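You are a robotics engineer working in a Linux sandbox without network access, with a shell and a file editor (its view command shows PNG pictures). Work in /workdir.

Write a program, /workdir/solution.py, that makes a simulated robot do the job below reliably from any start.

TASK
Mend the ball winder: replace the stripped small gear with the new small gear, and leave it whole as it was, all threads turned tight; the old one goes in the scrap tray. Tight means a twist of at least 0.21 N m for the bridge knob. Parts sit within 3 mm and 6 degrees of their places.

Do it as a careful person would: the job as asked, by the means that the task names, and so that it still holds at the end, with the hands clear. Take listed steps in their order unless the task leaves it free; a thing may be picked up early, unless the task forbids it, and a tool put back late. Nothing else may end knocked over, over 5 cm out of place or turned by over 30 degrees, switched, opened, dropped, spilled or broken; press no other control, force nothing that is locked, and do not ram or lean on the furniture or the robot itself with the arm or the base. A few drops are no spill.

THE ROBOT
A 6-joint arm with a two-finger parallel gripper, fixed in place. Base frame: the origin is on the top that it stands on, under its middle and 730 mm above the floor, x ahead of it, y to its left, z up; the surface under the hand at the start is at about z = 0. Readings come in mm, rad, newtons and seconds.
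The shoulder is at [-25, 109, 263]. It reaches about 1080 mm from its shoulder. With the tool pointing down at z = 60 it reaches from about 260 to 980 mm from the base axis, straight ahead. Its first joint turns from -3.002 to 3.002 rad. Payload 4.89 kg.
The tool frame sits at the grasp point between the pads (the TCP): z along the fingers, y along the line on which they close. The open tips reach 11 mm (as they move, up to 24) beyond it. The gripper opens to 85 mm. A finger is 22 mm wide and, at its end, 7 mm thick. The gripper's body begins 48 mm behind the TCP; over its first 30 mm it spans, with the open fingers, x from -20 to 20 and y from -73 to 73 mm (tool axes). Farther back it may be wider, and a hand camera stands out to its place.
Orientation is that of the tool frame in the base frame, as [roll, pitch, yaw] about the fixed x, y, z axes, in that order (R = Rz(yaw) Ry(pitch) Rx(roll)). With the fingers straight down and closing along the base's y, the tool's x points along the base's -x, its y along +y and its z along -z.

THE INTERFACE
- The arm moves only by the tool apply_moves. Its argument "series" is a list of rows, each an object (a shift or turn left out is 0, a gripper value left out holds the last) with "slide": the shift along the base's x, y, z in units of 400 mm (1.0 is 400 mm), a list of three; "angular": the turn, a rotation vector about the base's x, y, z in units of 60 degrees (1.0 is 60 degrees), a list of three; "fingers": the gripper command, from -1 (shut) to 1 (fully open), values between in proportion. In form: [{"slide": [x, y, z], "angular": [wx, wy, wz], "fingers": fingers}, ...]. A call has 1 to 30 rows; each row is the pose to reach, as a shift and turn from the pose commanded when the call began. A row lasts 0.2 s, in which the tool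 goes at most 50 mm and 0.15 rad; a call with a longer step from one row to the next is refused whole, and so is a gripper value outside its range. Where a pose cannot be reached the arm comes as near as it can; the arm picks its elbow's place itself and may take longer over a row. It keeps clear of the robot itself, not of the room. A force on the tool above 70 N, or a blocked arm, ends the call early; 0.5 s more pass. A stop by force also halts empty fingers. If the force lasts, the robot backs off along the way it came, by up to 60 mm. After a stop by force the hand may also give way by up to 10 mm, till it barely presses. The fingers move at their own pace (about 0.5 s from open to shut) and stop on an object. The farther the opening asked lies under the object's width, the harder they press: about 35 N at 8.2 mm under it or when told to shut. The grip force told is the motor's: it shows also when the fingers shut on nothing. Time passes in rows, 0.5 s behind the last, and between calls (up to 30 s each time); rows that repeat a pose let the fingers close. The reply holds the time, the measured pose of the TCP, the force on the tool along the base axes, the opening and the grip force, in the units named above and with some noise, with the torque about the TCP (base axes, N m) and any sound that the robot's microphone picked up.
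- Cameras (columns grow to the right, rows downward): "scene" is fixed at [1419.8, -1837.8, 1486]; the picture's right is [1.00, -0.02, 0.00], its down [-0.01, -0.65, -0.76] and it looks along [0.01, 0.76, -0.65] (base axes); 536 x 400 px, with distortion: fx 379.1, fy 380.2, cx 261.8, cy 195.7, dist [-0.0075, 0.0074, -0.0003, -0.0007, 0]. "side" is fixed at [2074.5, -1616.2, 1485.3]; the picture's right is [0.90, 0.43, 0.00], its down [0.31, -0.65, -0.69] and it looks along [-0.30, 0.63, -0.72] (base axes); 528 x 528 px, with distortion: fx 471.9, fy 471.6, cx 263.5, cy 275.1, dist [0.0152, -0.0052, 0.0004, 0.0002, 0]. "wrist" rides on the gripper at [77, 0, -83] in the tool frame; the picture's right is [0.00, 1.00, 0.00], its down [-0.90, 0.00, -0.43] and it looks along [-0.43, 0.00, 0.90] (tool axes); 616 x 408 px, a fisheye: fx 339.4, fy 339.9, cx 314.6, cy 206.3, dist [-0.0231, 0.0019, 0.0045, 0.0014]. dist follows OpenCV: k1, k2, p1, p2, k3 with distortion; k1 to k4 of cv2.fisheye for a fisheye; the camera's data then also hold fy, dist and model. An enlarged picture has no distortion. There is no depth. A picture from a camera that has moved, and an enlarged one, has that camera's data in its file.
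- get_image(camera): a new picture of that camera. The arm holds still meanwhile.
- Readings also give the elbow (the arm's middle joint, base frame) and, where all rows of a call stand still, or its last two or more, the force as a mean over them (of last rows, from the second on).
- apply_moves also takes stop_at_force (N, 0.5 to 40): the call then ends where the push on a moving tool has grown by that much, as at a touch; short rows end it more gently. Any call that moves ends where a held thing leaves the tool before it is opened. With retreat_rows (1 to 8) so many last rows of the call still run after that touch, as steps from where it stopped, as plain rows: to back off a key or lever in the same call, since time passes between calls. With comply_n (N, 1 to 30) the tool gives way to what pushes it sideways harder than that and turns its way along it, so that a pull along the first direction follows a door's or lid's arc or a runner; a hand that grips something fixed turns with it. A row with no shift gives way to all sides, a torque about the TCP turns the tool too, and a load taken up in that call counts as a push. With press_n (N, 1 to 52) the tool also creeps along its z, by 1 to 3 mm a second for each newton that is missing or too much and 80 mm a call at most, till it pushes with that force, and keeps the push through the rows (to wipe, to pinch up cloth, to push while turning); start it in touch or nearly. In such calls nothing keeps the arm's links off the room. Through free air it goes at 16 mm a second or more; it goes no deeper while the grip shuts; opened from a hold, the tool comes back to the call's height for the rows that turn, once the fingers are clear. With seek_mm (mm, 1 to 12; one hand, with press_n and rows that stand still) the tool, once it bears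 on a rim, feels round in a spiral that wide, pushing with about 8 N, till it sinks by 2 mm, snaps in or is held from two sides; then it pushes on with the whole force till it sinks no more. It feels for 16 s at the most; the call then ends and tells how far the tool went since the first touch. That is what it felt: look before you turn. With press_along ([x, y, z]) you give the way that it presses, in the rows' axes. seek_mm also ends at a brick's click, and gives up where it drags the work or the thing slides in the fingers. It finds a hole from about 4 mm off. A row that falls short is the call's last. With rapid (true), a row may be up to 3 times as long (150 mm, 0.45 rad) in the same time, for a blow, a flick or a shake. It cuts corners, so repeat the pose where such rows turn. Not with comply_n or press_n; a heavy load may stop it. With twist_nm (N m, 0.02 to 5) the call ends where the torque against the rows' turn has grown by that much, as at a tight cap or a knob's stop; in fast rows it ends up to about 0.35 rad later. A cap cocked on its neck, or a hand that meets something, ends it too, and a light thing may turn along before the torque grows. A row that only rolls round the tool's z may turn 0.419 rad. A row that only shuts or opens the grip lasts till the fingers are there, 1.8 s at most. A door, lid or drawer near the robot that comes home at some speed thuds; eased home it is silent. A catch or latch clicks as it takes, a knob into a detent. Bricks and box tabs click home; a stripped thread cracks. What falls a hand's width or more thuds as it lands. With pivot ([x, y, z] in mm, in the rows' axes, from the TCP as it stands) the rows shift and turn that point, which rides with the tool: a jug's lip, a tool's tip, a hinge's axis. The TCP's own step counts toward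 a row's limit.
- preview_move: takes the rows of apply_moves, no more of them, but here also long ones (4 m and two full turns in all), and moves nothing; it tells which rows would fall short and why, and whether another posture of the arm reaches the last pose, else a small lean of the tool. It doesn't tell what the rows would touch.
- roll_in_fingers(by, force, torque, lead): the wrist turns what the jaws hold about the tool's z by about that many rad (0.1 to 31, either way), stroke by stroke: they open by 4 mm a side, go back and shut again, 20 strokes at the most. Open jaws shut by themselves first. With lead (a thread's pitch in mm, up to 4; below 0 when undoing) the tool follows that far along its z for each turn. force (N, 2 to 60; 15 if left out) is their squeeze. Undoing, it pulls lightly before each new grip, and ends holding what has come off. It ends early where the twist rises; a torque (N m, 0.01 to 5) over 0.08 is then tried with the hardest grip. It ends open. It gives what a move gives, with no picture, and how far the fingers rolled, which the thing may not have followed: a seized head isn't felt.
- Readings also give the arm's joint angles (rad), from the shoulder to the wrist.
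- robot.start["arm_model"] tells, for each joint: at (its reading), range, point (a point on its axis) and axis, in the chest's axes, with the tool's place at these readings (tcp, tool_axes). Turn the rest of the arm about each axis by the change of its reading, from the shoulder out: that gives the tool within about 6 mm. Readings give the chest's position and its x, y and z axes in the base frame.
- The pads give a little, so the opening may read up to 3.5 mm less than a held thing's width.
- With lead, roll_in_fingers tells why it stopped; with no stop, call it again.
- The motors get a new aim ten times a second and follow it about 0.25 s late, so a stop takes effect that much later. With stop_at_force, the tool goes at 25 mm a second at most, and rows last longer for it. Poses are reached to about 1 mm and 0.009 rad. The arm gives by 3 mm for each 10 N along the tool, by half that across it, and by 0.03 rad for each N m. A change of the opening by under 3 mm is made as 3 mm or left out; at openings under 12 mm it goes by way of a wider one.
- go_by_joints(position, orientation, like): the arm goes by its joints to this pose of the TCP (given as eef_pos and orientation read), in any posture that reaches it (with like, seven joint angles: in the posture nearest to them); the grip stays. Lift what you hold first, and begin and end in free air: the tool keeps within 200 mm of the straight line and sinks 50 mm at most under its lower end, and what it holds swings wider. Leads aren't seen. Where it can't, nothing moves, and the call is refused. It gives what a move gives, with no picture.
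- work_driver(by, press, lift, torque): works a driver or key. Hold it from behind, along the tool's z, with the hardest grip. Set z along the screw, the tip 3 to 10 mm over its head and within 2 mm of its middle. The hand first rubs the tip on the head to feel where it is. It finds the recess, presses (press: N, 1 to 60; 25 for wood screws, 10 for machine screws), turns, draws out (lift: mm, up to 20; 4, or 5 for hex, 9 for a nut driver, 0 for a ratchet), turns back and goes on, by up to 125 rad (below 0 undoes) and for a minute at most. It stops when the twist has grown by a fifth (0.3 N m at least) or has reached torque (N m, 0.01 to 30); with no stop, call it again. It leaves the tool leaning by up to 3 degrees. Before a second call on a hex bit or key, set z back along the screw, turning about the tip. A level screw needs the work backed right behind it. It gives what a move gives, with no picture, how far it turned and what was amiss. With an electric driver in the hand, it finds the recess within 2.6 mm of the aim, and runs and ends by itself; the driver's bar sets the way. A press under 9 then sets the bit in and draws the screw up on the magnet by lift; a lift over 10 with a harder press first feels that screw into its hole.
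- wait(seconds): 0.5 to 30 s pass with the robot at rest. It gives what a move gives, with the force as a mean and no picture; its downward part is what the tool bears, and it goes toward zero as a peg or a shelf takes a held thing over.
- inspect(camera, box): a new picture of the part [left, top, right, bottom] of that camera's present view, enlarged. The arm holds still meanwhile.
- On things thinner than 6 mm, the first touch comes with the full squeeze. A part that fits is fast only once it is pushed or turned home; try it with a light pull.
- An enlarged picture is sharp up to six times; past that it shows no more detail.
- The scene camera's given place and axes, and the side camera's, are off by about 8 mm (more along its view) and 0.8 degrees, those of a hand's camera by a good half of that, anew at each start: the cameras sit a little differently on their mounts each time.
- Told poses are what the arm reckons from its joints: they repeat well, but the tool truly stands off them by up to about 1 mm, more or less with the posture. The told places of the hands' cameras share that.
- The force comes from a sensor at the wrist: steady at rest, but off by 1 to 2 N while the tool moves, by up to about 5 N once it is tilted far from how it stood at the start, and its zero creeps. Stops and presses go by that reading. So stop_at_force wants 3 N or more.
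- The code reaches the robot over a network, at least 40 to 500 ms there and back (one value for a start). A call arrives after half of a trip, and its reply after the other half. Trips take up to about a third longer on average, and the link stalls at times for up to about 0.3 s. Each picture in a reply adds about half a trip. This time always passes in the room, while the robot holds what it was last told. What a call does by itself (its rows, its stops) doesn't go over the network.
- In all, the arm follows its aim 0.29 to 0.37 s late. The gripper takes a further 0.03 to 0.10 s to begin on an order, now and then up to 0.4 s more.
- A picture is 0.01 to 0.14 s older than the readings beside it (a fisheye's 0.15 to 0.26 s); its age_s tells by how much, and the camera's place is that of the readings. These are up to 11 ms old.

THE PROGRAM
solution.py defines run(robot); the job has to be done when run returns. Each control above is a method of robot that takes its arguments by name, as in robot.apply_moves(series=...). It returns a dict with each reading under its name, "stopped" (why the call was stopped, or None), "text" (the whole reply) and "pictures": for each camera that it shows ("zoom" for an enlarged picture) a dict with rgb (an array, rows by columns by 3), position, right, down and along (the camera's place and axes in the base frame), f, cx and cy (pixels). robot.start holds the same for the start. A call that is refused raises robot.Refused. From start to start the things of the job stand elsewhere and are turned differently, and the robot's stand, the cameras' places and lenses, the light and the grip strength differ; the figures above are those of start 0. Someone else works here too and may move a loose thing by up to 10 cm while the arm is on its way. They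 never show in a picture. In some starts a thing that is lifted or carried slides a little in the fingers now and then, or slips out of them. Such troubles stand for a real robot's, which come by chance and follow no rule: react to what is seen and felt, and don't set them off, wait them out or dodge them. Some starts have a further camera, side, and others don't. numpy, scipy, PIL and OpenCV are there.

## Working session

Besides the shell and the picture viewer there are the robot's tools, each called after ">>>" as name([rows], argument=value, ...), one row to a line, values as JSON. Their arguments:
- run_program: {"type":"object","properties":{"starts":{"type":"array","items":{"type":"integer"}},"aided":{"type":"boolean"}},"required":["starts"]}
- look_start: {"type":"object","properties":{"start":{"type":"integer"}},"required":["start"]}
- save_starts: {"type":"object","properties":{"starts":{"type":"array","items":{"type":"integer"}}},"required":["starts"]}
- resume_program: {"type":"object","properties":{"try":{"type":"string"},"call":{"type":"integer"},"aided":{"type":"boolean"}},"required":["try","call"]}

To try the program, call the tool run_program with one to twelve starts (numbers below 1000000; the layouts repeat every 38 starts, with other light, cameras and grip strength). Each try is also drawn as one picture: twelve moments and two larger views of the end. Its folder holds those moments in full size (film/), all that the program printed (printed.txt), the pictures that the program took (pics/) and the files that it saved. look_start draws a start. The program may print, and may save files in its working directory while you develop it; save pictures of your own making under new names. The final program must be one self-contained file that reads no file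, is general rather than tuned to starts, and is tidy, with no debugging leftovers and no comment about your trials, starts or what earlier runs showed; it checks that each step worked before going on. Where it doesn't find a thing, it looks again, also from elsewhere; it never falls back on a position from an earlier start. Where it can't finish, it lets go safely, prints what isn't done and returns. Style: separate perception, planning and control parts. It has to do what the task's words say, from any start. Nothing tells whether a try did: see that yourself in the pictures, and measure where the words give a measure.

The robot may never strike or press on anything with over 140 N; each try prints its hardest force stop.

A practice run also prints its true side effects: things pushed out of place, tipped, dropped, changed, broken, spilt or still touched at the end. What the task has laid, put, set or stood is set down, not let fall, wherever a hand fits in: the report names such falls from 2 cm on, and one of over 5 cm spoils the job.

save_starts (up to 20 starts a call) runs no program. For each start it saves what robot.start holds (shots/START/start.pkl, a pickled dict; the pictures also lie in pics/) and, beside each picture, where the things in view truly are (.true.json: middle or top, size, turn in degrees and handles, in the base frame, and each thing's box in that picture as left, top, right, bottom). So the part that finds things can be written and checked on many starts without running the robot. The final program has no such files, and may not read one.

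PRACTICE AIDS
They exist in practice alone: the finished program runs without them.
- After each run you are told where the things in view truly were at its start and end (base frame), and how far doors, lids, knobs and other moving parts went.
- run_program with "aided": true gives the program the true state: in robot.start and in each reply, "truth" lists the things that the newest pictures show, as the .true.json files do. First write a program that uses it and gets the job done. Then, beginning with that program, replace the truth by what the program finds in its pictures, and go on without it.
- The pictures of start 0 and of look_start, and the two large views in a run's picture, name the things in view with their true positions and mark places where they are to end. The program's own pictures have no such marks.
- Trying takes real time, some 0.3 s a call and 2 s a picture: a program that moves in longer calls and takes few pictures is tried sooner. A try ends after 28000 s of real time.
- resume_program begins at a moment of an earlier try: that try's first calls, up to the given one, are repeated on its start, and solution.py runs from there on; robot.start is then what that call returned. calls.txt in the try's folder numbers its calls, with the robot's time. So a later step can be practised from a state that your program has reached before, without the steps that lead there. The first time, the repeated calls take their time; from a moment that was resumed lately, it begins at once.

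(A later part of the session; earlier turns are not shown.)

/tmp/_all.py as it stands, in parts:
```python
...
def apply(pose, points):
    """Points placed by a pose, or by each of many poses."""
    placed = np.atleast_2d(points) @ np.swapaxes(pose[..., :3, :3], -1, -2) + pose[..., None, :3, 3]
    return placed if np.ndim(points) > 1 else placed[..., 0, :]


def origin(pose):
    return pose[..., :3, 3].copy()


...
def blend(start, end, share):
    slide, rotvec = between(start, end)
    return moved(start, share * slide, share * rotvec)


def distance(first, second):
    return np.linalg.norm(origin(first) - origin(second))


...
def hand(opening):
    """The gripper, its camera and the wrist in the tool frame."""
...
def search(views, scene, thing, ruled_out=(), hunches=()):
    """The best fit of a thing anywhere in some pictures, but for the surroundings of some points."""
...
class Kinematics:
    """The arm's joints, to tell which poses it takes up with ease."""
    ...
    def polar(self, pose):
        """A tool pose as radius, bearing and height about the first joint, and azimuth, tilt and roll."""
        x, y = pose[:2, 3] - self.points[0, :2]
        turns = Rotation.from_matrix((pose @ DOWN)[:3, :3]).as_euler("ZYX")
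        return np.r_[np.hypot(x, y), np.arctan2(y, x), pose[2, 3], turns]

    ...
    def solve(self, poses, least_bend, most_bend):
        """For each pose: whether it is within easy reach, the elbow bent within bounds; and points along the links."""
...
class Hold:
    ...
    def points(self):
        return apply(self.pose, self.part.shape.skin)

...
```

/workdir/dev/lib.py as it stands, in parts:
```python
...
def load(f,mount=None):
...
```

```bash
cd /workdir && cat > dev/bound2.py <<'P'
exec(open('/workdir/dev/lib.py').read()); import re
def ik(K,poses):
    seen=[]; old=K.forward
    K.forward=lambda a:(seen.append((a.copy(),old(a))),seen[-1][1])[1]
    ok,links=K.solve(poses,0.1,3); K.forward=old
    a,(tools,jac,joints)=seen[-1]
    return np.linalg.norm(origin(tools)-origin(np.array(poses)),axis=1)<1,a,links,joints
def seg(P,a,b):
    t=np.clip((P-a)@(b-a)/((b-a)@(b-a)),0,1); return np.linalg.norm(P-(a+t[:,None]*(b-a)),axis=1).min()
out,st=pickle.load(open('/workdir/runs/052_start2/bound.pk','rb')); K=Kinematics(st); R=[]
for poses,t in out:
    m=re.search(r'\(row (\d): ([^;]*); short by ([\d.]+) mm and ([\d.]+)',t)
    if m and m.group(1)=='2' and 'body' in m.group(2):
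        d=float(m.group(3)); a,b=poses; p=blend(b,a,d/distance(a,b)); ok,ang,links,J=ik(K,[p]); pol=K.polar(p)
        if not ok[0]: continue
        H=apply(p,hand(85).skin); L=links[0,23:]; foot=np.r_[K.points[0,:2],0]; hub=K.points[0]; sh=J[1][0]; el=links[0,7]
        R.append([pol[0],pol[2],*np.degrees(pol[[1,3,4]]),ang[0,2]*100,*[seg(P,*s) for P in (H,L) for s in ((foot,hub),(hub,sh),(sh,el))]])
R=np.array(R).round().astype(int); print(len(R)); print('r z bear az tilt elbow | hand: col sho upp | links: col sho upp')
print(np.histogram(R[:,5],np.arange(235,295,5)))
for r in R[R[:,5]<276][np.argsort(R[R[:,5]<276][:,5])]: print(*r[:6],'|',*r[6:9],'|',*r[9:])
print(np.percentile(R[R[:,5]>=276],[0,5,50,95,100],axis=0).astype(int))
P
python3 dev/bound2.py
```

```text
254
r z bear az tilt elbow | hand: col sho upp | links: col sho upp
(array([ 9, 19, 14, 17, 20, 16, 16, 20, 97,  0,  0]), array([235, 240, 245, 250, 255, 260, 265, 270, 275, 280, 285, 290]))
248 300 71 58 29 215 | 229 201 201 | 388 388 327
323 306 66 117 20 216 | 278 268 273 | 385 385 325
391 330 61 -7 -12 217 | 334 326 332 | 384 384 324
371 310 64 124 -2 219 | 315 286 286 | 377 377 320
141 321 69 57 51 221 | 137 108 107 | 370 364 316
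388 319 62 -94 8 221 | 349 307 307 | 368 368 315
414 316 75 45 -11 221 | 339 311 306 | 369 369 315
346 287 66 102 7 222 | 303 272 272 | 366 366 313
419 318 72 39 -14 222 | 341 313 309 | 363 363 312
165 305 54 88 52 224 | 135 129 160 | 357 356 307
213 322 20 -63 53 225 | 169 85 80 | 354 342 305
357 296 62 129 -5 225 | 296 266 266 | 354 354 306
274 262 70 -103 -21 225 | 257 222 222 | 353 353 305
299 317 39 123 43 228 | 250 249 271 | 342 342 297
196 260 73 79 39 228 | 181 148 151 | 342 342 297
104 319 14 39 59 229 | 99 82 115 | 339 328 295
320 261 63 -69 -13 229 | 269 247 249 | 337 337 294
96 324 51 63 46 230 | 102 76 97 | 334 326 292
205 309 64 -15 35 230 | 160 83 83 | 336 333 293
112 319 18 52 47 232 | 97 87 121 | 328 325 287
110 294 56 69 56 232 | 99 75 102 | 328 322 287
138 261 51 31 56 232 | 114 84 85 | 329 327 288
126 313 33 84 63 232 | 95 94 141 | 328 321 288
110 322 35 34 31 232 | 117 74 85 | 329 325 288
206 254 56 -114 -30 234 | 188 155 158 | 321 321 282
236 261 24 -60 55 234 | 177 84 84 | 320 319 282
130 307 46 -134 -27 235 | 128 78 85 | 318 317 280
140 320 45 55 15 236 | 135 80 85 | 313 313 276
338 247 68 -25 8 236 | 269 231 231 | 313 313 276
168 269 51 105 55 237 | 120 120 164 | 310 310 274
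195 326 23 70 -5 238 | 162 86 86 | 307 307 272
210 315 20 -93 11 238 | 161 84 84 | 304 304 269
302 294 40 -50 -43 238 | 242 242 264 | 307 307 272
235 233 41 -43 57 239 | 173 85 85 | 303 302 269
165 319 41 68 6 239 | 145 84 87 | 302 302 268
230 218 11 -72 60 240 | 169 87 87 | 297 296 264
206 275 22 -54 25 240 | 150 86 87 | 298 298 265
162 304 49 51 10 240 | 156 86 86 | 298 298 265
161 281 40 -12 21 241 | 115 81 86 | 293 293 261
176 309 24 32 4 241 | 166 89 89 | 294 294 262
163 106 38 41 59 241 | 151 178 188 | 296 296 263
160 299 36 -131 -12 241 | 145 86 88 | 293 293 261
175 235 54 -91 -42 241 | 137 131 148 | 294 294 262
198 213 70 -103 -33 241 | 182 155 155 | 294 294 262
249 263 43 -55 40 242 | 179 87 87 | 289 289 258
256 265 71 -31 49 242 | 181 85 85 | 292 290 260
121 274 20 49 42 242 | 90 74 109 | 291 291 260
364 245 73 11 -15 242 | 287 269 269 | 292 291 260
191 218 49 -18 53 242 | 139 87 89 | 292 292 260
376 247 66 27 -13 243 | 289 251 251 | 288 288 257
201 107 59 -4 63 243 | 150 155 155 | 287 287 256
348 226 70 -92 4 243 | 291 256 256 | 287 287 257
233 208 65 83 24 243 | 196 180 180 | 288 288 257
186 293 35 -45 6 244 | 134 83 89 | 283 283 253
160 260 45 8 22 245 | 122 89 89 | 280 279 251
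268 282 54 118 -43 245 | 187 88 88 | 281 279 252
159 268 41 39 17 246 | 149 88 89 | 276 276 248
166 276 25 31 11 246 | 148 88 88 | 273 273 246
179 250 29 96 50 247 | 127 128 164 | 270 270 243
199 290 41 -98 2 247 | 157 90 90 | 272 272 245
251 274 51 117 -27 247 | 177 91 91 | 272 272 245
132 270 12 77 56 247 | 81 81 133 | 272 272 244
199 193 57 -21 56 248 | 142 90 90 | 269 269 242
133 262 29 -130 -27 248 | 108 75 89 | 269 269 242
242 226 28 115 -40 248 | 172 87 87 | 266 266 240
111 123 26 21 65 249 | 102 133 146 | 262 262 236
488 39 64 -110 61 249 | 213 200 113 | 186 260 181
246 279 50 -76 21 249 | 178 88 88 | 265 265 239
272 283 29 -101 36 250 | 192 84 84 | 259 258 234
296 315 43 -96 59 250 | 204 93 77 | 258 224 224
137 60 34 -12 64 251 | 94 148 148 | 254 254 230
166 31 25 73 60 251 | 121 209 235 | 253 255 231
135 254 33 -117 -27 251 | 103 77 93 | 257 257 233
152 216 17 -32 35 251 | 106 90 90 | 255 255 231
202 280 48 61 -5 251 | 144 85 85 | 256 256 232
293 215 50 135 21 251 | 222 214 220 | 254 254 230
212 233 37 -46 22 252 | 146 85 87 | 252 251 228
191 264 31 -53 5 252 | 129 81 89 | 253 253 229
151 219 59 16 30 252 | 109 90 90 | 250 250 227
128 26 71 99 61 253 | 98 186 205 | 246 248 226
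134 134 52 17 55 253 | 98 109 112 | 246 246 224
252 198 57 78 10 253 | 185 174 174 | 246 246 224
251 283 25 57 -23 253 | 165 81 81 | 250 249 226
187 216 39 -32 29 253 | 127 84 91 | 247 247 224
151 185 30 -37 52 254 | 99 85 83 | 243 243 221
143 269 22 -83 -36 255 | 90 89 122 | 239 238 217
199 98 50 -27 59 255 | 142 121 121 | 240 240 218
122 201 52 -117 -39 255 | 106 84 90 | 240 240 219
215 85 72 -6 56 255 | 157 137 137 | 242 242 220
90 172 57 47 58 255 | 78 87 90 | 239 239 218
266 240 34 95 -28 256 | 181 94 94 | 237 237 216
211 256 34 -128 4 256 | 167 87 87 | 235 235 214
113 194 23 75 57 257 | 67 85 115 | 231 231 211
141 205 24 12 27 257 | 116 85 85 | 234 233 213
210 44 43 117 60 257 | 156 228 255 | 229 231 211
174 178 65 3 38 257 | 123 85 85 | 234 234 214
212 284 52 25 -16 258 | 140 86 86 | 229 229 209
171 144 62 -13 57 258 | 116 84 84 | 230 230 210
297 288 56 -95 50 258 | 188 84 76 | 230 202 202
101 167 11 24 53 258 | 85 96 104 | 229 229 209
168 105 38 -42 64 259 | 111 95 95 | 224 224 205
151 134 45 99 56 259 | 103 147 162 | 226 226 207
184 255 20 -51 -5 259 | 117 85 85 | 226 226 206
218 233 40 98 -2 259 | 151 97 97 | 223 223 204
164 116 44 -28 59 259 | 112 94 94 | 226 226 207
246 270 19 29 -21 260 | 136 86 89 | 221 221 202
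204 232 38 -93 -3 260 | 146 95 97 | 221 221 202
155 59 58 83 46 260 | 126 163 186 | 220 220 201
165 84 42 -18 51 261 | 115 113 114 | 218 218 199
477 98 61 -115 61 261 | 201 168 88 | 173 215 155
259 165 63 -61 -13 261 | 201 177 181 | 217 217 199
232 208 31 -67 16 261 | 157 91 91 | 218 218 200
114 158 44 22 45 261 | 89 79 93 | 218 218 200
197 168 23 -31 23 262 | 146 87 87 | 214 214 196
244 244 56 82 -15 262 | 147 87 87 | 213 213 195
257 204 19 86 -24 263 | 172 91 91 | 211 211 194
272 257 27 53 -31 263 | 155 77 77 | 210 209 192
202 182 42 -6 15 263 | 152 87 87 | 210 210 193
205 156 54 -23 33 263 | 143 84 84 | 209 209 192
243 241 27 125 39 263 | 170 167 194 | 209 208 191
117 180 34 74 42 264 | 78 85 99 | 204 204 187
210 170 19 -38 15 265 | 152 88 88 | 201 201 185
182 191 28 16 10 266 | 113 76 87 | 198 198 182
213 142 22 -72 48 266 | 141 81 81 | 196 196 181
183 287 31 -25 -29 266 | 120 85 85 | 196 196 181
180 199 49 132 52 266 | 118 121 162 | 197 197 181
196 154 53 99 25 267 | 151 138 144 | 195 195 179
125 165 29 34 30 267 | 94 76 86 | 194 194 178
171 95 75 -66 -37 268 | 130 165 170 | 191 190 175
230 176 35 116 -19 268 | 154 86 86 | 191 190 175
132 150 68 -63 -43 268 | 87 108 122 | 188 188 173
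434 38 34 38 -40 268 | 212 181 118 | 163 188 174
354 25 34 -17 -40 268 | 229 187 122 | 161 190 175
193 173 11 127 -14 269 | 130 90 90 | 188 187 173
205 117 15 -66 37 269 | 141 85 85 | 185 184 170
306 239 59 -85 46 269 | 190 77 77 | 186 185 172
118 179 10 61 38 269 | 72 76 97 | 184 184 170
297 245 74 99 -40 270 | 169 81 81 | 183 182 168
237 61 57 -47 59 270 | 157 123 123 | 183 183 168
159 214 22 -82 -18 270 | 93 70 87 | 181 181 166
130 36 64 88 44 270 | 103 147 175 | 182 181 167
183 195 44 -77 -10 270 | 122 85 87 | 181 181 167
188 37 42 92 37 271 | 141 187 217 | 179 179 165
250 142 57 -57 61 271 | 157 83 83 | 179 179 165
183 291 32 -22 -36 271 | 117 85 87 | 177 177 163
296 68 15 128 55 271 | 203 201 136 | 155 176 163
199 155 45 26 10 271 | 122 81 87 | 178 177 164
230 70 59 -37 48 272 | 156 116 116 | 176 176 162
162 242 19 -60 -30 272 | 93 82 112 | 175 175 161
185 198 38 126 5 272 | 112 71 85 | 174 174 160
172 85 36 -20 34 272 | 123 87 88 | 173 173 160
446 89 66 -90 56 272 | 210 184 115 | 152 172 159
157 280 14 127 47 273 | 85 85 146 | 169 169 156
235 128 30 -84 61 274 | 143 81 81 | 166 166 153
162 221 23 -63 -24 274 | 92 75 106 | 168 168 155
293 163 62 -64 61 274 | 189 83 83 | 168 168 155
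133 42 48 33 38 274 | 113 119 129 | 166 166 153
147 168 34 -101 -21 275 | 104 74 86 | 162 162 149
194 179 30 -65 -2 275 | 120 75 84 | 162 162 149
179 86 33 -88 -37 275 | 129 166 179 | 164 164 151
121 54 26 -17 44 275 | 79 95 98 | 164 163 151
238 174 24 -109 11 275 | 163 86 86 | 163 163 150
185 43 21 100 51 275 | 125 193 201 | 163 164 151
[[ 140   22   11 -124  -42  276  102   86   86  141  145  134]
 [ 158   30   13 -108  -39  277  115   92   98  145  146  134]
 [ 275  103   42  -11    1  278  198  182  165  151  151  140]
 [ 377  177   68  128   45  279  233  204  187  154  154  142]
 [ 424  248   73  135   55  279  241  206  190  158  158  146]]
```

```bash
cd /workdir && ls && wc -l src/* && cat src/e_planning.py
```

```text
dev
pics
runs
shots
solution.py
src
src_v24
start0
   278 src/a_geometry.py
   164 src/b_shapes.py
   213 src/c_perception.py
    80 src/d_scene.py
   254 src/d_z_search.py
   388 src/e_planning.py
   126 src/f_control.py
   462 src/g_job.py
    86 src/z_debug.py
  2051 total

# ======================================================================================
# Planning
# ======================================================================================

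STANDOFF = 60.0    # the hand comes to a grasp, and leaves it, along its fingers from this far
HEADROOM = 15.0    # kept under the hand and its load on the way
UNSEEN_TOP = 380.0   # till the winder is found, anything may stand anywhere up to this height
LINK_ROOM = np.repeat([47, 68, 68, 68, 68], 8)   # kept round the axes of the arm's links, the upper arm first
SHELTERED = 60.0   # a part that slips is safe so far inside the mat's edge
STEADY = 25.0      # let go at a smaller lean, a part settles upright
TILTS = np.arange(-50, 71)   # those of the hand that are of use


class Trouble(Exception):
    """A step did not go as planned."""


class OutOfReach(Trouble):
    """The arm does not get to a pose."""


class Obstacle(Trouble):
    """Something is where nothing was expected."""


class Kinematics:
    """The arm's joints, to tell which poses it takes up with ease."""

    WRIST = (0, 0, -242)   # where the last two axes meet, in the tool frame
    # Angles of the first joint, and the least of the second at which the elbow clears the room and the robot's post.
    MOST_BACKWARD = ((1.3, 1.9), (-0.19, 0.0))
    FOOT_RADIUS, FOOT_TOP = 245.0, 200.0   # of the room round the first joint that the wrist and the hand keep out of

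    def __init__(self, start):
        model, chest = start["arm_model"], np.array(start["chest position"])
        real = np.any(model["axis"], axis=1)
        self.angles, self.limits, self.axes = (np.array(model[key])[real] for key in ("at", "range", "axis"))
        self.points = np.array(model["point"])[real] + chest
        self.tool = shift(*(chest + model["tcp"]))
        self.tool[:3, :3] = np.transpose(model["tool_axes"])

    def radius(self, points):
        return np.linalg.norm(points[..., :2] - self.points[0, :2], axis=-1)

    def polar(self, pose):
        """A tool pose as radius, bearing and height about the first joint, and azimuth, tilt and roll."""
        x, y = pose[:2, 3] - self.points[0, :2]
        turns = Rotation.from_matrix((pose @ DOWN)[:3, :3]).as_euler("ZYX")
        return np.r_[np.hypot(x, y), np.arctan2(y, x), pose[2, 3], turns]

    def cartesian(self, polar):
        radius, bearing, height, *turns = polar
        place = self.points[0, :2] + radius * np.array([np.cos(bearing), np.sin(bearing)])
        return shift(*place, height) @ twist(Rotation.from_euler("ZYX", turns).as_rotvec()) @ DOWN

    def forward(self, angles):
        """For many sets of joint angles: the tool's poses, the Jacobians, and a point on each joint's axis."""
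        frames, axes, points = np.tile(LEVEL, (len(angles), 1, 1)), [], []
        for axis, point, turned in zip(self.axes, self.points, (angles - self.angles).T):
            axes.append(frames[:, :3, :3] @ axis)
            points.append(apply(frames, point))
            frames = frames @ shift(*point) @ nudge(np.outer(turned, [0, 0, 0, *axis])) @ shift(*-point)
        tools = frames @ self.tool
        columns = [np.c_[np.cross(axis, origin(tools) - point), 300 * axis] for axis, point in zip(axes, points)]
        return tools, np.stack(columns, axis=2), points

    def solve(self, poses, least_bend, most_bend):
        """For each pose: whether it is within easy reach, the elbow bent within bounds; and points along the links."""
        change = np.array([self.polar(pose) for pose in poses]) - self.polar(self.tool)
        angles, poses = np.tile(self.angles, (len(poses), 1)), np.array(poses)
        angles[:, 0] += change[:, 1]
        angles[:, 5] += change[:, 1] - change[:, 3]
        for _ in range(12):
            tools, jacobians, joints = self.forward(angles)
            turns = Rotation.from_matrix(poses[:, :3, :3] @ tools[:, :3, :3].transpose(0, 2, 1)).as_rotvec()
            errors = np.c_[origin(poses) - origin(tools), 300 * turns]
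            steps = (np.linalg.pinv(jacobians) @ errors[..., None])[..., 0]
            angles += steps / np.maximum(np.abs(steps).max(axis=1, keepdims=True) / 0.4, 1)
        inside = ((angles > self.limits[:, 0] + 0.05) & (angles < self.limits[:, 1] - 0.05)).all(axis=1)
        inside &= angles[:, 1] > np.interp(angles[:, 0], *self.MOST_BACKWARD)
        supple = (angles[:, 2] > least_bend) & (angles[:, 2] < most_bend) & (np.sin(angles[:, 4]) > 0.25)
        hinge = unit(jacobians[:, 3:, 1])
        outer_elbow = joints[2] + hinge * ((joints[1] - joints[2]) * hinge).sum(axis=1, keepdims=True)
        nodes = [(joints[1] + outer_elbow) / 2, outer_elbow, *joints[2:5], apply(poses, self.WRIST)]
        links = np.concatenate([np.linspace(*link, 8, axis=1) for link in zip(nodes, nodes[1:])], axis=1)
        clear = ((self.radius(links) > self.FOOT_RADIUS) | (links[..., 2] > self.FOOT_TOP)).all(axis=1)
        clear &= self.radius(origin(poses)) > self.FOOT_RADIUS + 10
        return (np.abs(errors).max(axis=1) < 1) & inside & supple & clear, links


def intrusion(relief, pose, points):
    """How deep some points reach into a relief; below 0 if they stay clear."""
    placed = apply(pose, points)
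    return (under(relief, placed) - placed[:, 2]).max()


def taut(heights):
    """The lowest line without dips that stays above the heights."""
    stations = np.arange(len(heights))
    corners = np.vstack([np.c_[stations, heights], [(0, -1), (stations[-1], -1)]])
    top = sorted(index for index in ConvexHull(corners).vertices if index < len(heights))
    return np.interp(stations, top, heights[top])


def standoff(tool):
    return tool @ shift(z=-STANDOFF)


def carried(tool, change):
    """A tool pose that goes along with a thing's small move, but turns only about the vertical."""
    slide, rotvec = between(tool, change @ tool)
    return moved(tool, slide, rotvec * UP)


def strain(tilts):
    """By how many degrees the hand tilts more than is comfortable."""
    return np.maximum(np.maximum(tilts - 56, -30 - tilts), 0)


TILTED = np.array([facing(0, tilt) for tilt in TILTS])


class Hold:
    """How a part sits between the pads: its pose in the tool frame, and its width there."""

    def __init__(self, part, pose, width, play=14):
        off = wrapped(heading(inverse(pose), "y") - heading(part.grasp, "y"))
        self.pose = pose @ turn("z", part.period * round(off / part.period) if part.period else off)
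        self.part, self.width, self.opening = part, width, round(width + play)

    @classmethod
    def usual(cls, part):
        return cls(part, inverse(part.grasp), part.width)

    def tool(self, place):
        """The tool's pose when the part is at a place."""
        return place @ inverse(self.pose)

    @property
    def points(self):
        return apply(self.pose, self.part.shape.skin)

    @property
    def is_usual(self):
        """Whether the part can be put on its post as it is held."""
        mm, degrees = (2.5, 4) if self.part.joint == "screws" else (6, 7)
        slide, rotvec = between(self.part.grasp, self.tool(LEVEL))
        return np.linalg.norm(slide) < mm and (np.degrees(np.abs(rotvec)) < (degrees, degrees, 12)).all()

    @property
    def has_room(self):
        """Whether the open hand gets round the part without touching it."""
        return all(piece.depth(self.points + gap * UP).max() < -1
                   for piece in hand(self.opening).pieces for gap in (0, 15, 30))

    @cached_property
    def rest(self):
        """The part's pose when set down at the origin, upright if it can be and else lying; and a cost for that."""
        poses = TILTED @ self.pose
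        foot = apply(poses, self.part.shape.hull)[..., 2].min(axis=1)
        fingers = apply(TILTED, hand(round(self.width)).hull)[..., 2].min(axis=1)
        upright = lean(poses) < STEADY
        costs = np.hypot(lean(poses) - self.part.lying * ~upright, strain(TILTS)) + 90 * ~upright + 0.02 * np.abs(TILTS)
        best = (costs + 1000 * (fingers < foot - 3)).argmin()
        x, y, _ = self.part.middle(poses[best])
        return shift(-x, -y, -min(foot[best], fingers[best])) @ poses[best], costs[best]

    def rest_at(self, azimuth):
        """The same pose, turned to have its x axis in that direction."""
        return turn("z", azimuth - heading(self.rest[0])) @ self.rest[0]


class Planner:
    YAWS = (0, -15, 15, -40, 40, -65, 65, -90, 90, -135, 135, 180)   # at which a part may be set down
    OVERVIEWS = (((-170, -45), (250, -45)), ((-330, -45), (45, -140), (400, -45)), ((-120, 90), (200, 90)))

    def __init__(self, start, scene):
        self.scene = scene
        self.arm = Kinematics(start)
        self.lens = inverse(tool_pose(start)) @ camera_pose(start["pictures"]["wrist"])
        self.tried_spots, self.failed_grasps = [], []   # for the part at hand; others are chosen next

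    @property
    def along(self):
        """The direction of the winder's x; till that is found, one that has the hand face ahead."""
        return heading(self.scene.poses[WINDER]) if WINDER in self.scene.poses else -FRONT

    def reaches(self, poses, passing=False):
        """For each pose, whether the arm takes it up with ease and has room there; less will do in passing."""
        easy, links = self.arm.solve(poses, 0.1, 2.73) if passing else self.arm.solve(poses, 0.4, 2.69)
        return easy & (self.scene.room(links) > LINK_ROOM + (0 if passing else 8)).all(axis=1)

    def can_work(self, tool, opening, relief):
        """Whether the open hand has room at a pose, and the arm reaches it and the space over it."""
        return (max(intrusion(relief, pose, hand(opening).skin) for pose in (tool, standoff(tool))) < 1
                and self.reaches([tool, standoff(tool), raised(standoff(tool), 60)]).all())

    def clutter(self):
        """The height up to which something may stand anywhere, since loose things can be moved unseen."""
        tops = [apply(self.scene.poses[thing], thing.shape.hull)[:, 2].max() for thing in self.scene.loose()]
        return min(max(tops, default=0), MAT_TOP + CONE.shape.hull[:, 2].max()) if self.scene.poses else UNSEEN_TOP

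    def shelter(self, poses):
        """For each tool pose, how far inside the mat's edge a held part hangs, as far as that matters."""
        inland = under(self.scene.inland(), origin(np.array(poses))) if self.scene.hold else np.inf
        return np.minimum(inland, np.full(len(poses), SHELTERED))

    def arcs(self, start, goal, load):
        """Arcs from above the start to above the goal, on which the load's points stay clear; the lowest first.

        At the outset the elbow may be close to the robot's post. The arcs then begin a little farther on,
        so that the arm draws away from the post as it rises.
        """
        count = int(max(distance(start, goal) / 8, angle(start, goal) / 2)) + 2
        relief = np.maximum(self.scene.relief(HEADROOM), self.clutter())
        arch = np.sin(np.linspace(0, np.pi, count))
        for rise, bulge in product((0, 70, 140), (0, 60, 120, -60)):
            polars = np.linspace(self.arm.polar(start), self.arm.polar(goal), count)
            polars[:, 0] += bulge * arch
            poses = [self.arm.cartesian(polar) for polar in polars]
            lifts = np.array([max(intrusion(relief, pose, load) + HEADROOM, 0) for pose in poses])
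            path = [raised(pose, lift) for pose, lift in zip(poses, taut(lifts) + rise * np.sqrt(np.abs(arch)))]
            easy = self.reaches(path, passing=True)
            if easy[easy.argmax():].all():
                yield path if self.scene.poses else path[min(easy.argmax(), 6):]

    def route(self, start, goal, load):
        """The first arc that keeps a held part away from the mat's edge; else the one that does that best."""
        rated = []
        for path in self.arcs(start, goal, load):
            shelter = self.shelter(path)
            if shelter.min() > shelter[[0, -1]].min() - 10:
                return path
            rated.append((shelter.min(), path))
        if not rated:
            raise OutOfReach("the arm finds no way there")
        return max(rated, key=lambda entry: entry[0] // 10)[1]

    def way_out(self, tool):
        """A pose near by at which the arm is less folded up."""
        return self.arm.cartesian(self.arm.polar(tool) + (30, 0, 20, 0, 0, 0))

    # ---- Where to look from ----

    def viewpoint(self, target, span, azimuths=(0, -40, 40), tilts=(25, 10, 45)):
        """A tool pose from which a point shows above the fingers; None if none is within reach and safe."""
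        seen_at = apply(self.lens @ turn("x", 12), (0, 0, span))
        poses = [shift(*target) @ facing(self.along + FRONT + azimuth, tilt) @ shift(*-seen_at)
                 for azimuth in azimuths for tilt in tilts]
        merits = np.where(self.reaches(poses), self.shelter(poses), -np.inf)
        return poses[merits.argmax()] if merits.max() > -15 else None

    def lookouts(self):
        """Poses from which to search for the winder."""
        return [self.viewpoint(apply(turn("z", bearing), (560, 0, 0)), 510) for bearing in (65, 55, 45, 20, -5)]

    def overviews(self, places):
        """Poses from which the mat is seen; the places are in the winder's frame."""
        return [self.viewpoint(apply(self.scene.poses[WINDER], (x, y, 0)), 400) for x, y in places]

    def sides(self, target, span):
        """Poses from which a point is seen from several sides."""
        return [self.viewpoint(target, span, *turns) for turns in (
            ((70, 50, 30), (0, 15, 30)), ((-70, -50, -30), (0, 15, 30)), ((0,), (0, 10, 25)), ((0, 25, -25), (55, 45)))]

    # ---- How to take a part ----

    def usual_grasps(self, part, pose):
        """The usual grasp of an upright part, at each of the turns that leave it as it is; the handiest first."""
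        base = shift(*origin(pose)) @ turn("z", heading(pose) if part.period else self.along)
        turned = [base @ turn("z", spin) for spin in np.arange(0, 359, part.period or 15)]
        turned.sort(key=lambda each: abs(wrapped(heading(each) - self.along)))
        return [(each @ part.grasp, Hold.usual(part)) for each in turned if lean(pose) < UPRIGHT]

    def pinches(self, part, pose, cramped=False):
        """The ways to take a part by its handles, first those from which it is best set upright.

        In a cramped place the hand opens less, and may take the part askew or off its middle just to get it out.
        """
        rated, asides, bites = ([], (0, -6, 6, -11, 11), (5, -1, -7)) if cramped else ([], (0,), (9, 5))
        for azimuth in heading(pose, "y" if part.period == 360 else "z") + np.arange(0, 360, 15):
            pads = np.abs(facing(azimuth)[:3, 1] @ pose[:3, :3])
            askew = max(pads[2], pads[:2].min() * (part.period == 360))
            if askew > 0.1 and not cramped:
                continue
            for handle, tilt, aside, bite in product(part.handles, TILTS[::10], asides, bites):
                tips = shift(*apply(pose, handle)) @ facing(azimuth, tilt) @ shift(aside, 0, bite)
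                points = apply(inverse(tips) @ pose, part.shape.patches[0])
                points = points[(np.abs(points - (0, 0, -18)) < (11, np.inf, 18)).all(axis=1)]
                low, high = points.min(axis=0, initial=np.inf), points.max(axis=0, initial=-np.inf)
                breadth, width, depth = high - low
                if min(breadth, width, depth) > 7 and width < 70:
                    tool = tips @ shift(0, low[1] + width / 2, -fingertip(width))
                    hold = Hold(part, inverse(tool) @ pose, width, 8 if cramped else 14)
                    awkward = strain(tilt) + 0.15 * abs(tilt) + 0.05 * abs(wrapped(azimuth - self.along - FRONT))
                    loose = 400 * askew + abs(aside) - bite + 0.1 * hold.width
                    rated.append((hold.rest[1] + awkward + loose, tool, hold))
        return ((tool, hold) for _, tool, hold in sorted(rated, key=lambda entry: entry[0]) if hold.has_room)

    def grasp(self, part):
        """The tool's pose at which to take a part, and the hold that it gives."""
        pose = self.scene.poses[part]
        if self.scene.height_on_post(part) is not None:
            return self.usual_grasps(part, pose)[0]
        for grasps, margin in ((self.usual_grasps, 8), (self.usual_grasps, 2), (self.pinches, 3),
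                               (partial(self.pinches, cramped=True), 0)):
            relief = self.scene.relief(margin, without=[part])
            for tool, hold in grasps(part, pose):
                if self.can_work(tool, hold.opening, relief) and not any(
                        alike(tool, failed, 8, 20) for failed in self.failed_grasps):
                    return tool, hold
        raise Trouble("the hand has no room to take it")

    def regrasps(self, hold):
        """The grasps that lead on once a part is set down: tool poses in its frame, each with the hand's opening."""
        part, rest = hold.part, hold.rest[0]
        if lean(rest) < STEADY:
            grasps = self.usual_grasps(part, levelled(rest))
        else:
            grasps = ((tool, each) for tool, each in self.pinches(part, rest) if lean(each.rest[0]) < STEADY)
        return [(inverse(rest) @ tool, each.opening) for tool, each in islice(grasps, 30)]

    # ---- Where to set it down ----

    def place_in_tray(self, hold):
        floor = shift(*origin(self.scene.poses[TRAY]) + TRAY_FLOOR * UP)
        relief = np.maximum(self.scene.relief(8, without=[TRAY]), self.scene.relief())
        for yaw in self.YAWS:
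            place = floor @ hold.rest_at(self.along + yaw)
            if self.can_work(hold.tool(place), hold.opening, relief):
                return place
        raise Trouble("the hand cannot get to the scrap tray")

    def lanes(self):
        """The poses at which the hand is still to work beside the winder."""
        lanes, scrap = [self.scene.home(NEW_GEAR) @ NEW_GEAR.grasp], Hold.usual(OLD_GEAR)
        with suppress(Trouble):
            if self.scene.is_home(OLD_GEAR) and not self.scene.missed:
                lanes.append(scrap.tool(self.place_in_tray(scrap)))
                lanes.append(self.grasp(NEW_GEAR)[0])
        return lanes

    def parking(self, hold):
        """Where to set a part down; if that can be, it leaves room for the work and the bulky parts still to come."""
        lanes, booked = self.lanes(), []
        for later in (BRIDGE, PLATTER):
            with suppress(Trouble):
                if self.scene.is_home(OLD_GEAR) and self.scene.is_home(later):
                    booked.append((later.shape, self.free_spot(Hold.usual(later), booked, lanes)))
                    lanes.append(booked[-1][1] @ later.grasp)
        with suppress(Trouble):
            return self.free_spot(hold, booked, lanes, self.tried_spots)
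        return self.free_spot(hold)

    def free_spot(self, hold, booked=(), lanes=(), avoided=()):
        """The free place on the mat nearest to a part's home; things there must stay under the lanes."""
        part, home = hold.part, hold.part.middle(self.scene.home(hold.part))
        ceiling = np.full(GRID.shape[:2], np.inf, np.float32)
        pieces = [apply(tool, piece.points) for tool in lanes for piece in hand(50).pieces]
        for points in sorted(pieces, key=lambda points: -points[:, 2].min()):
            paint(ceiling, cells(points), points[:, 2].min(), 20)
        inland = self.scene.inland()
        places = GRID[::6, ::6][self.scene.mat[::6, ::6] > 0]
        for point in avoided:
            places = places[np.linalg.norm(places - point[:2], axis=1) > 50]
        places, regrasps = np.c_[places, np.full(len(places), MAT_TOP)], self.regrasps(hold)
        skin = part.shape.skin[::3]
        may_overhang = np.linalg.norm(skin - part.shape.middle, axis=1) > 105
        for spacing in (40, 28, 18, 10):
            relief, rated = self.scene.relief(spacing, extra=booked), []
            for yaw in self.YAWS:
                rest = hold.rest_at(self.along + yaw)
                points = places[:, None] + apply(rest, skin)
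                free = ((under(relief, points) <= MAT_TOP) & ((under(inland, points) > 0.8 * spacing) | may_overhang)
                        & (under(ceiling, points) > points[..., 2] + 10)).all(axis=1)
                rated += [(np.linalg.norm(place - home) + 3 * abs(yaw), place, rest) for place in places[free]]
            rated.sort(key=lambda entry: entry[0])
            relief = self.scene.relief(spacing / 2, extra=booked)
            for first in range(0, len(rated), 200):
                spots = np.array([shift(*place) @ rest for _, place, rest in rated[first:first + 200]])
                tools = hold.tool(spots)
                for spot in spots[self.reaches(tools) & self.reaches(raised(tools, 140))]:
                    if self.can_work(hold.tool(spot), hold.opening, relief) and any(
                            self.can_work(spot @ tool, opening, relief) for tool, opening in regrasps):
                        return spot
        raise Trouble(f"there is no free place for the {part.name}")
```

```bash
cd /workdir && cat dev/bound2.py && cat /tmp/e2.py && cat dev/layouts.py && cat dev/stress.py && cat dev/droptest.py && cat dev/build.sh; rm -rf runs/055*/pics; df -h /workdir | tail -1
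```

```text
exec(open('/workdir/dev/lib.py').read()); import re
def ik(K,poses):
    seen=[]; old=K.forward
    K.forward=lambda a:(seen.append((a.copy(),old(a))),seen[-1][1])[1]
    ok,links=K.solve(poses,0.1,3); K.forward=old
    a,(tools,jac,joints)=seen[-1]
    return np.linalg.norm(origin(tools)-origin(np.array(poses)),axis=1)<1,a,links,joints
def seg(P,a,b):
    t=np.clip((P-a)@(b-a)/((b-a)@(b-a)),0,1); return np.linalg.norm(P-(a+t[:,None]*(b-a)),axis=1).min()
out,st=pickle.load(open('/workdir/runs/052_start2/bound.pk','rb')); K=Kinematics(st); R=[]
for poses,t in out:
    m=re.search(r'\(row (\d): ([^;]*); short by ([\d.]+) mm and ([\d.]+)',t)
    if m and m.group(1)=='2' and 'body' in m.group(2):
        d=float(m.group(3)); a,b=poses; p=blend(b,a,d/distance(a,b)); ok,ang,links,J=ik(K,[p]); pol=K.polar(p)
        if not ok[0]: continue
        H=apply(p,hand(85).skin); L=links[0,23:]; foot=np.r_[K.points[0,:2],0]; hub=K.points[0]; sh=J[1][0]; el=links[0,7]
        R.append([pol[0],pol[2],*np.degrees(pol[[1,3,4]]),ang[0,2]*100,*[seg(P,*s) for P in (H,L) for s in ((foot,hub),(hub,sh),(sh,el))]])
R=np.array(R).round().astype(int); print(len(R)); print('r z bear az tilt elbow | hand: col sho upp | links: col sho upp')
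print(np.histogram(R[:,5],np.arange(235,295,5)))
for r in R[R[:,5]<276][np.argsort(R[R[:,5]<276][:,5])]: print(*r[:6],'|',*r[6:9],'|',*r[9:])
print(np.percentile(R[R[:,5]>=276],[0,5,50,95,100],axis=0).astype(int))
exec(open('/workdir/dev/lib.py').read()); import re
def ik(K,poses):
    seen=[]; old=K.forward
    K.forward=lambda a:(seen.append(a.copy()),old(a))[1]
    ok,links=K.solve(poses,0.1); K.forward=old
    return ok,seen[-1],links
out,st=pickle.load(open('/workdir/runs/052_start2/bound.pk','rb')); K=Kinematics(st)
B=[]
for poses,t in out:
    m=re.search(r'\(row (\d): ([^;]*); short by ([\d.]+) mm and ([\d.]+)',t)
    if m and m.group(1)=='2' and 'body' in m.group(2):
        d=float(m.group(3)); a,b=poses; B.append((a,b,d/distance(a,b)))
for fold,low in ((2.76,0),(2.72,0),(2.72,240),(2.74,240),(2.7,240),(2.7,250)):
    marg=[]
    for a,b,f in B:
        ds=np.arange(0,120,4); P=[blend(b,a,f+d/500) for d in ds]; ok,ang,links=ik(K,P)
        rad=np.linalg.norm(links[:,:,:2]-K.points[0,:2],axis=2)
        ok&=(ang[:,2]<fold)&(np.array([K.polar(p)[0] for p in P])>255)&~((links[:,:,2]<200)&(rad<low)).any(axis=1)
        marg.append(ds[ok.argmax()] if ok.any() else 120)
    print(fold,low,np.sort(marg)[:16],np.percentile(marg,[25,50,75]))
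import json
def layout(n):
    T={}
    for f in glob.glob(f'/workdir/shots/{n}/pics/*.true.json'):
        d=json.load(open(f))
        for t in (d if isinstance(d,list) else d.get('things',d)): T.setdefault(t['name'],t)
    st=pickle.load(open(f'/workdir/shots/{n}/start.pkl','rb')); sc=Scene(); pl=Planner(st,sc)
    pl.lo=[p is not None for p in pl.lookouts()]; pl.first=pl.route(tool_pose(st),next(p for p in pl.lookouts() if p is not None),hand(85).skin)
    c=T['winding cone']['centre']; W=shift(c[0],c[1],9)@turn('z',90); sc.put(WINDER,W); sc.fixtures=[(BACKDROP,W)]
    for p in (*COVERING,OLD_GEAR): sc.put(p,sc.home(p))
    paint(sc.mat,cells(apply(W,[(x,y,0) for x in (-388,488) for y in (-208,118)])),1)
    g=T['new small gear']['centre']; sc.put(NEW_GEAR,shift(g[0],g[1],9)@turn('z',90))
    t=T.get('scrap tray') or T.get('winder scrap') or dict(top=[c[0]+105,c[1]+340],yaw=90); q=t.get('centre') or t['top']; sc.put(TRAY,shift(q[0],q[1],9)@turn('z',t['yaw']))
    return sc,pl
def load_of(h): return np.vstack([hand(round(h.width)).skin,h.points])
def az(pl,tool): return np.degrees(pl.arm.polar(tool)[3:5]).round().astype(int).tolist()
# stress.py SEED N : random layouts with noise; the whole plan with its routes
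exec(open('/workdir/dev/lib.py').read()); exec(open('/workdir/dev/layouts.py').read())
rng=np.random.default_rng(int(sys.argv[1])); ims=[]
def jit(T,mm=0.7,deg=0.3): return shift(*rng.normal(0,mm,2),0)@T@turn('z',rng.normal(0,deg))
_fs=Planner.free_spot
def fs(s,hold,*a):
    try: return _fs(s,hold,*a)
    except Trouble: out.append('NOSPOT '+hold.part.name); raise
Planner.free_spot=fs
for k in range(int(sys.argv[2])):
    n=int(rng.integers(38)); sc,pl=layout(n); t0=time.time(); out=[]; sh=[]; ov=[]
    W=sc.poses[WINDER]; sc.mat[:]=0; sc.fixtures=[(BACKDROP,jit(W,3))]
    paint(sc.mat,cells(apply(W,[(x,y,0) for x in (-383,483) for y in (-205,109)])),1)
    if k%2:
        relief=sc.relief(5,without=[NEW_GEAR]); inland=cv2.distanceTransform(sc.mat,cv2.DIST_L2,5)*CELL
        while True:
            a=rng.uniform(0,6.3); g=shift(*rng.uniform(40,100)*np.array([np.cos(a),np.sin(a),0]))@sc.poses[NEW_GEAR]
            P=apply(g,NEW_GEAR.shape.skin)
            if under(relief,P).max()<=9 and under(inland,P).min()>0: break
        sc.put(NEW_GEAR,g)
    sc.put(NEW_GEAR,sc.poses[NEW_GEAR]@turn('z',rng.uniform(0,360))); g=origin(sc.poses[NEW_GEAR])[:2].round()
    try:
        at=pl.first[-1]
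        for p in COVERING:
            sc.put(WINDER,jit(W)); h=Hold.usual(p); a=h.tool(raised(sc.home(p),p.tips[0]+15-p.home[2,3]))
            pl.route(at,standoff(pl.grasp(p)[0]),hand(h.opening).skin)
            del sc.poses[p]; sc.hold=h
            spot=pl.parking(h); at=h.tool(raised(spot,18))
            sh.append(min(pl.shelter(pl.route(a,at,load_of(h))).min(), pl.shelter(pl.route(at,a,load_of(h))).min()))
            ov.append(sum(v is not None for v in pl.overviews(pl.OVERVIEWS[0]))); sc.hold=None
            sc.put(p,jit(levelled(spot))); at=standoff(h.tool(spot))
            if p in (BRIDGE,PLATTER): out.append((*p.middle(spot)[:2].round().astype(int).tolist(),round(wrapped(heading(spot)-90))))
        p=OLD_GEAR; h=Hold.usual(OLD_GEAR); a=h.tool(raised(sc.home(OLD_GEAR),157)); pl.route(at,standoff(pl.grasp(p)[0]),hand(h.opening).skin); del sc.poses[OLD_GEAR]
        place=pl.place_in_tray(h); pl.route(a,standoff(h.tool(raised(place,40))),load_of(h)); sc.put(OLD_GEAR,place)
        at=standoff(h.tool(place))
        for p in (NEW_GEAR,*COVERING[::-1]):
            tool,h=pl.grasp(p); pl.route(at,standoff(tool),hand(h.opening).skin)
            if not h.is_usual: out.append('PINCH '+p.name)
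            if p is NEW_GEAR: R=sc.relief()[490:960,530:770].T
            del sc.poses[p]
            if not h.is_usual: pl.parking(h); h=Hold.usual(p)
            at=h.tool(raised(sc.home(p),p.tips[0]+15-p.home[2,3])@turn('z',130*(p.joint=='screws'))); pl.route(raised(tool,15),at,load_of(h)); sc.put(p,sc.home(p))
    except Trouble as e: out.append((e,p.name)); R=sc.relief()[490:960,530:770].T
    print(k,n,origin(W)[:2],g,'%.0fs'%(time.time()-t0),out,'shelter',np.round(sh).astype(int).tolist(),'ov',ov,flush=True)
    ims.append(label(cv2.applyColorMap(np.uint8(np.clip(np.sqrt(R)*22,0,255)),cv2.COLORMAP_VIRIDIS)[:,:,::-1],str(k))); pickle.dump(ims,open(f'/tmp/stress{sys.argv[1]}.pk','wb'))
exec(open('/workdir/dev/lib.py').read()); exec(open('/workdir/dev/layouts.py').read())
rng=np.random.default_rng(int(sys.argv[1]))
RESTS={CAP:[turn('x',87),turn('x',180),LEVEL],CONE:[turn('x',95)],PLATTER:[LEVEL],CRANK:[turn('y',87),turn('y',-87),turn('x',140),LEVEL],
       RIGHT_KNOB:[turn('x',40),turn('x',90),turn('x',180),LEVEL],BRIDGE:[LEVEL],NEW_GEAR:[turn('x',90),turn('x',127),turn('x',180),LEVEL]}
stats={}
for n in rng.permutation(38)[:int(sys.argv[2])]:
    sc,pl=layout(n); W=sc.poses[WINDER]
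    for p in (*COVERING,OLD_GEAR,NEW_GEAR):
        h=Hold.usual(p); keep=sc.poses.pop(p)
        spot=keep if p is NEW_GEAR else pl.place_in_tray(h) if p is OLD_GEAR else pl.parking(h)
        for k,rest in enumerate(RESTS.get(p,[])):
            for _ in range(200):
                # somewhere near the line from its home to its spot
                a,b=p.middle(sc.home(p)),p.middle(spot); xy=(a+rng.uniform(0,1)*(b-a))[:2]+rng.normal(size=2)*50
                pose=shift(*xy,0)@turn('z',rng.uniform(0,360) if p is not BRIDGE else 90+rng.normal()*15)@rest@shift(*-p.shape.middle)
                pts=apply(pose,p.shape.skin); g=under(sc.relief(),pts)
                if np.ptp(g)<0.1 and g.max()>5 and g.max()<60 and g.max()!=13: break
            else: continue
            pose=raised(pose,g.max()-pts[:,2].min()); first=pose; t0=time.time(); story=[]
            try:
                for step in range(4):
                    sc.put(p,pose); tool,h=pl.grasp(p)
                    view=pl.viewpoint(p.middle(pose),250); view=view if view is not None else pl.overviews([(45,0)])[0]
                    pl.route(view,standoff(tool),hand(h.opening).skin); del sc.poses[p]
                    if h.is_usual: story.append('usual'); break
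                    place=pl.parking(h); pl.route(raised(tool,15),h.tool(raised(place,18)),load_of(h))
                    story.append((az(pl,tool),az(pl,h.tool(place)),round(lean(place))))
                    pose=raised(levelled(place),9-place[2,3]) if lean(place)<STEADY else place
            except Trouble as e: story.append(str(e))
            sc.poses.pop(p,None)
            ok=story[-1]=='usual'; stats.setdefault((p.name,round(lean(first))),[]).append(len(story) if ok else 0)
            if not ok or len(story)>3 or sys.argv[3:]: print(n,p.name,round(lean(first)),apply(inverse(W),p.middle(first)).round(),'az',round(heading(first,'z')),'%.0fs'%(time.time()-t0),story,flush=True)
        sc.put(p,levelled(spot))
for k,v in stats.items(): print(k,v)
#!/bin/bash
cd /workdir
python3 - "$1" <<'P'
import glob,sys
files=sorted(glob.glob('src/[a-y]_*.py' if sys.argv[1]=='final' else 'src/[a-z]_*.py'))
open('solution.py','w').write('\n\n\n'.join(open(f).read().strip('\n') for f in files)+'\n')
P
python3 -m pyflakes solution.py 2>/dev/null; python3 -c "import runpy; runpy.run_path('solution.py')"; wc -l solution.py
/dev/vda        252G  4.7G   77G   6% /
```

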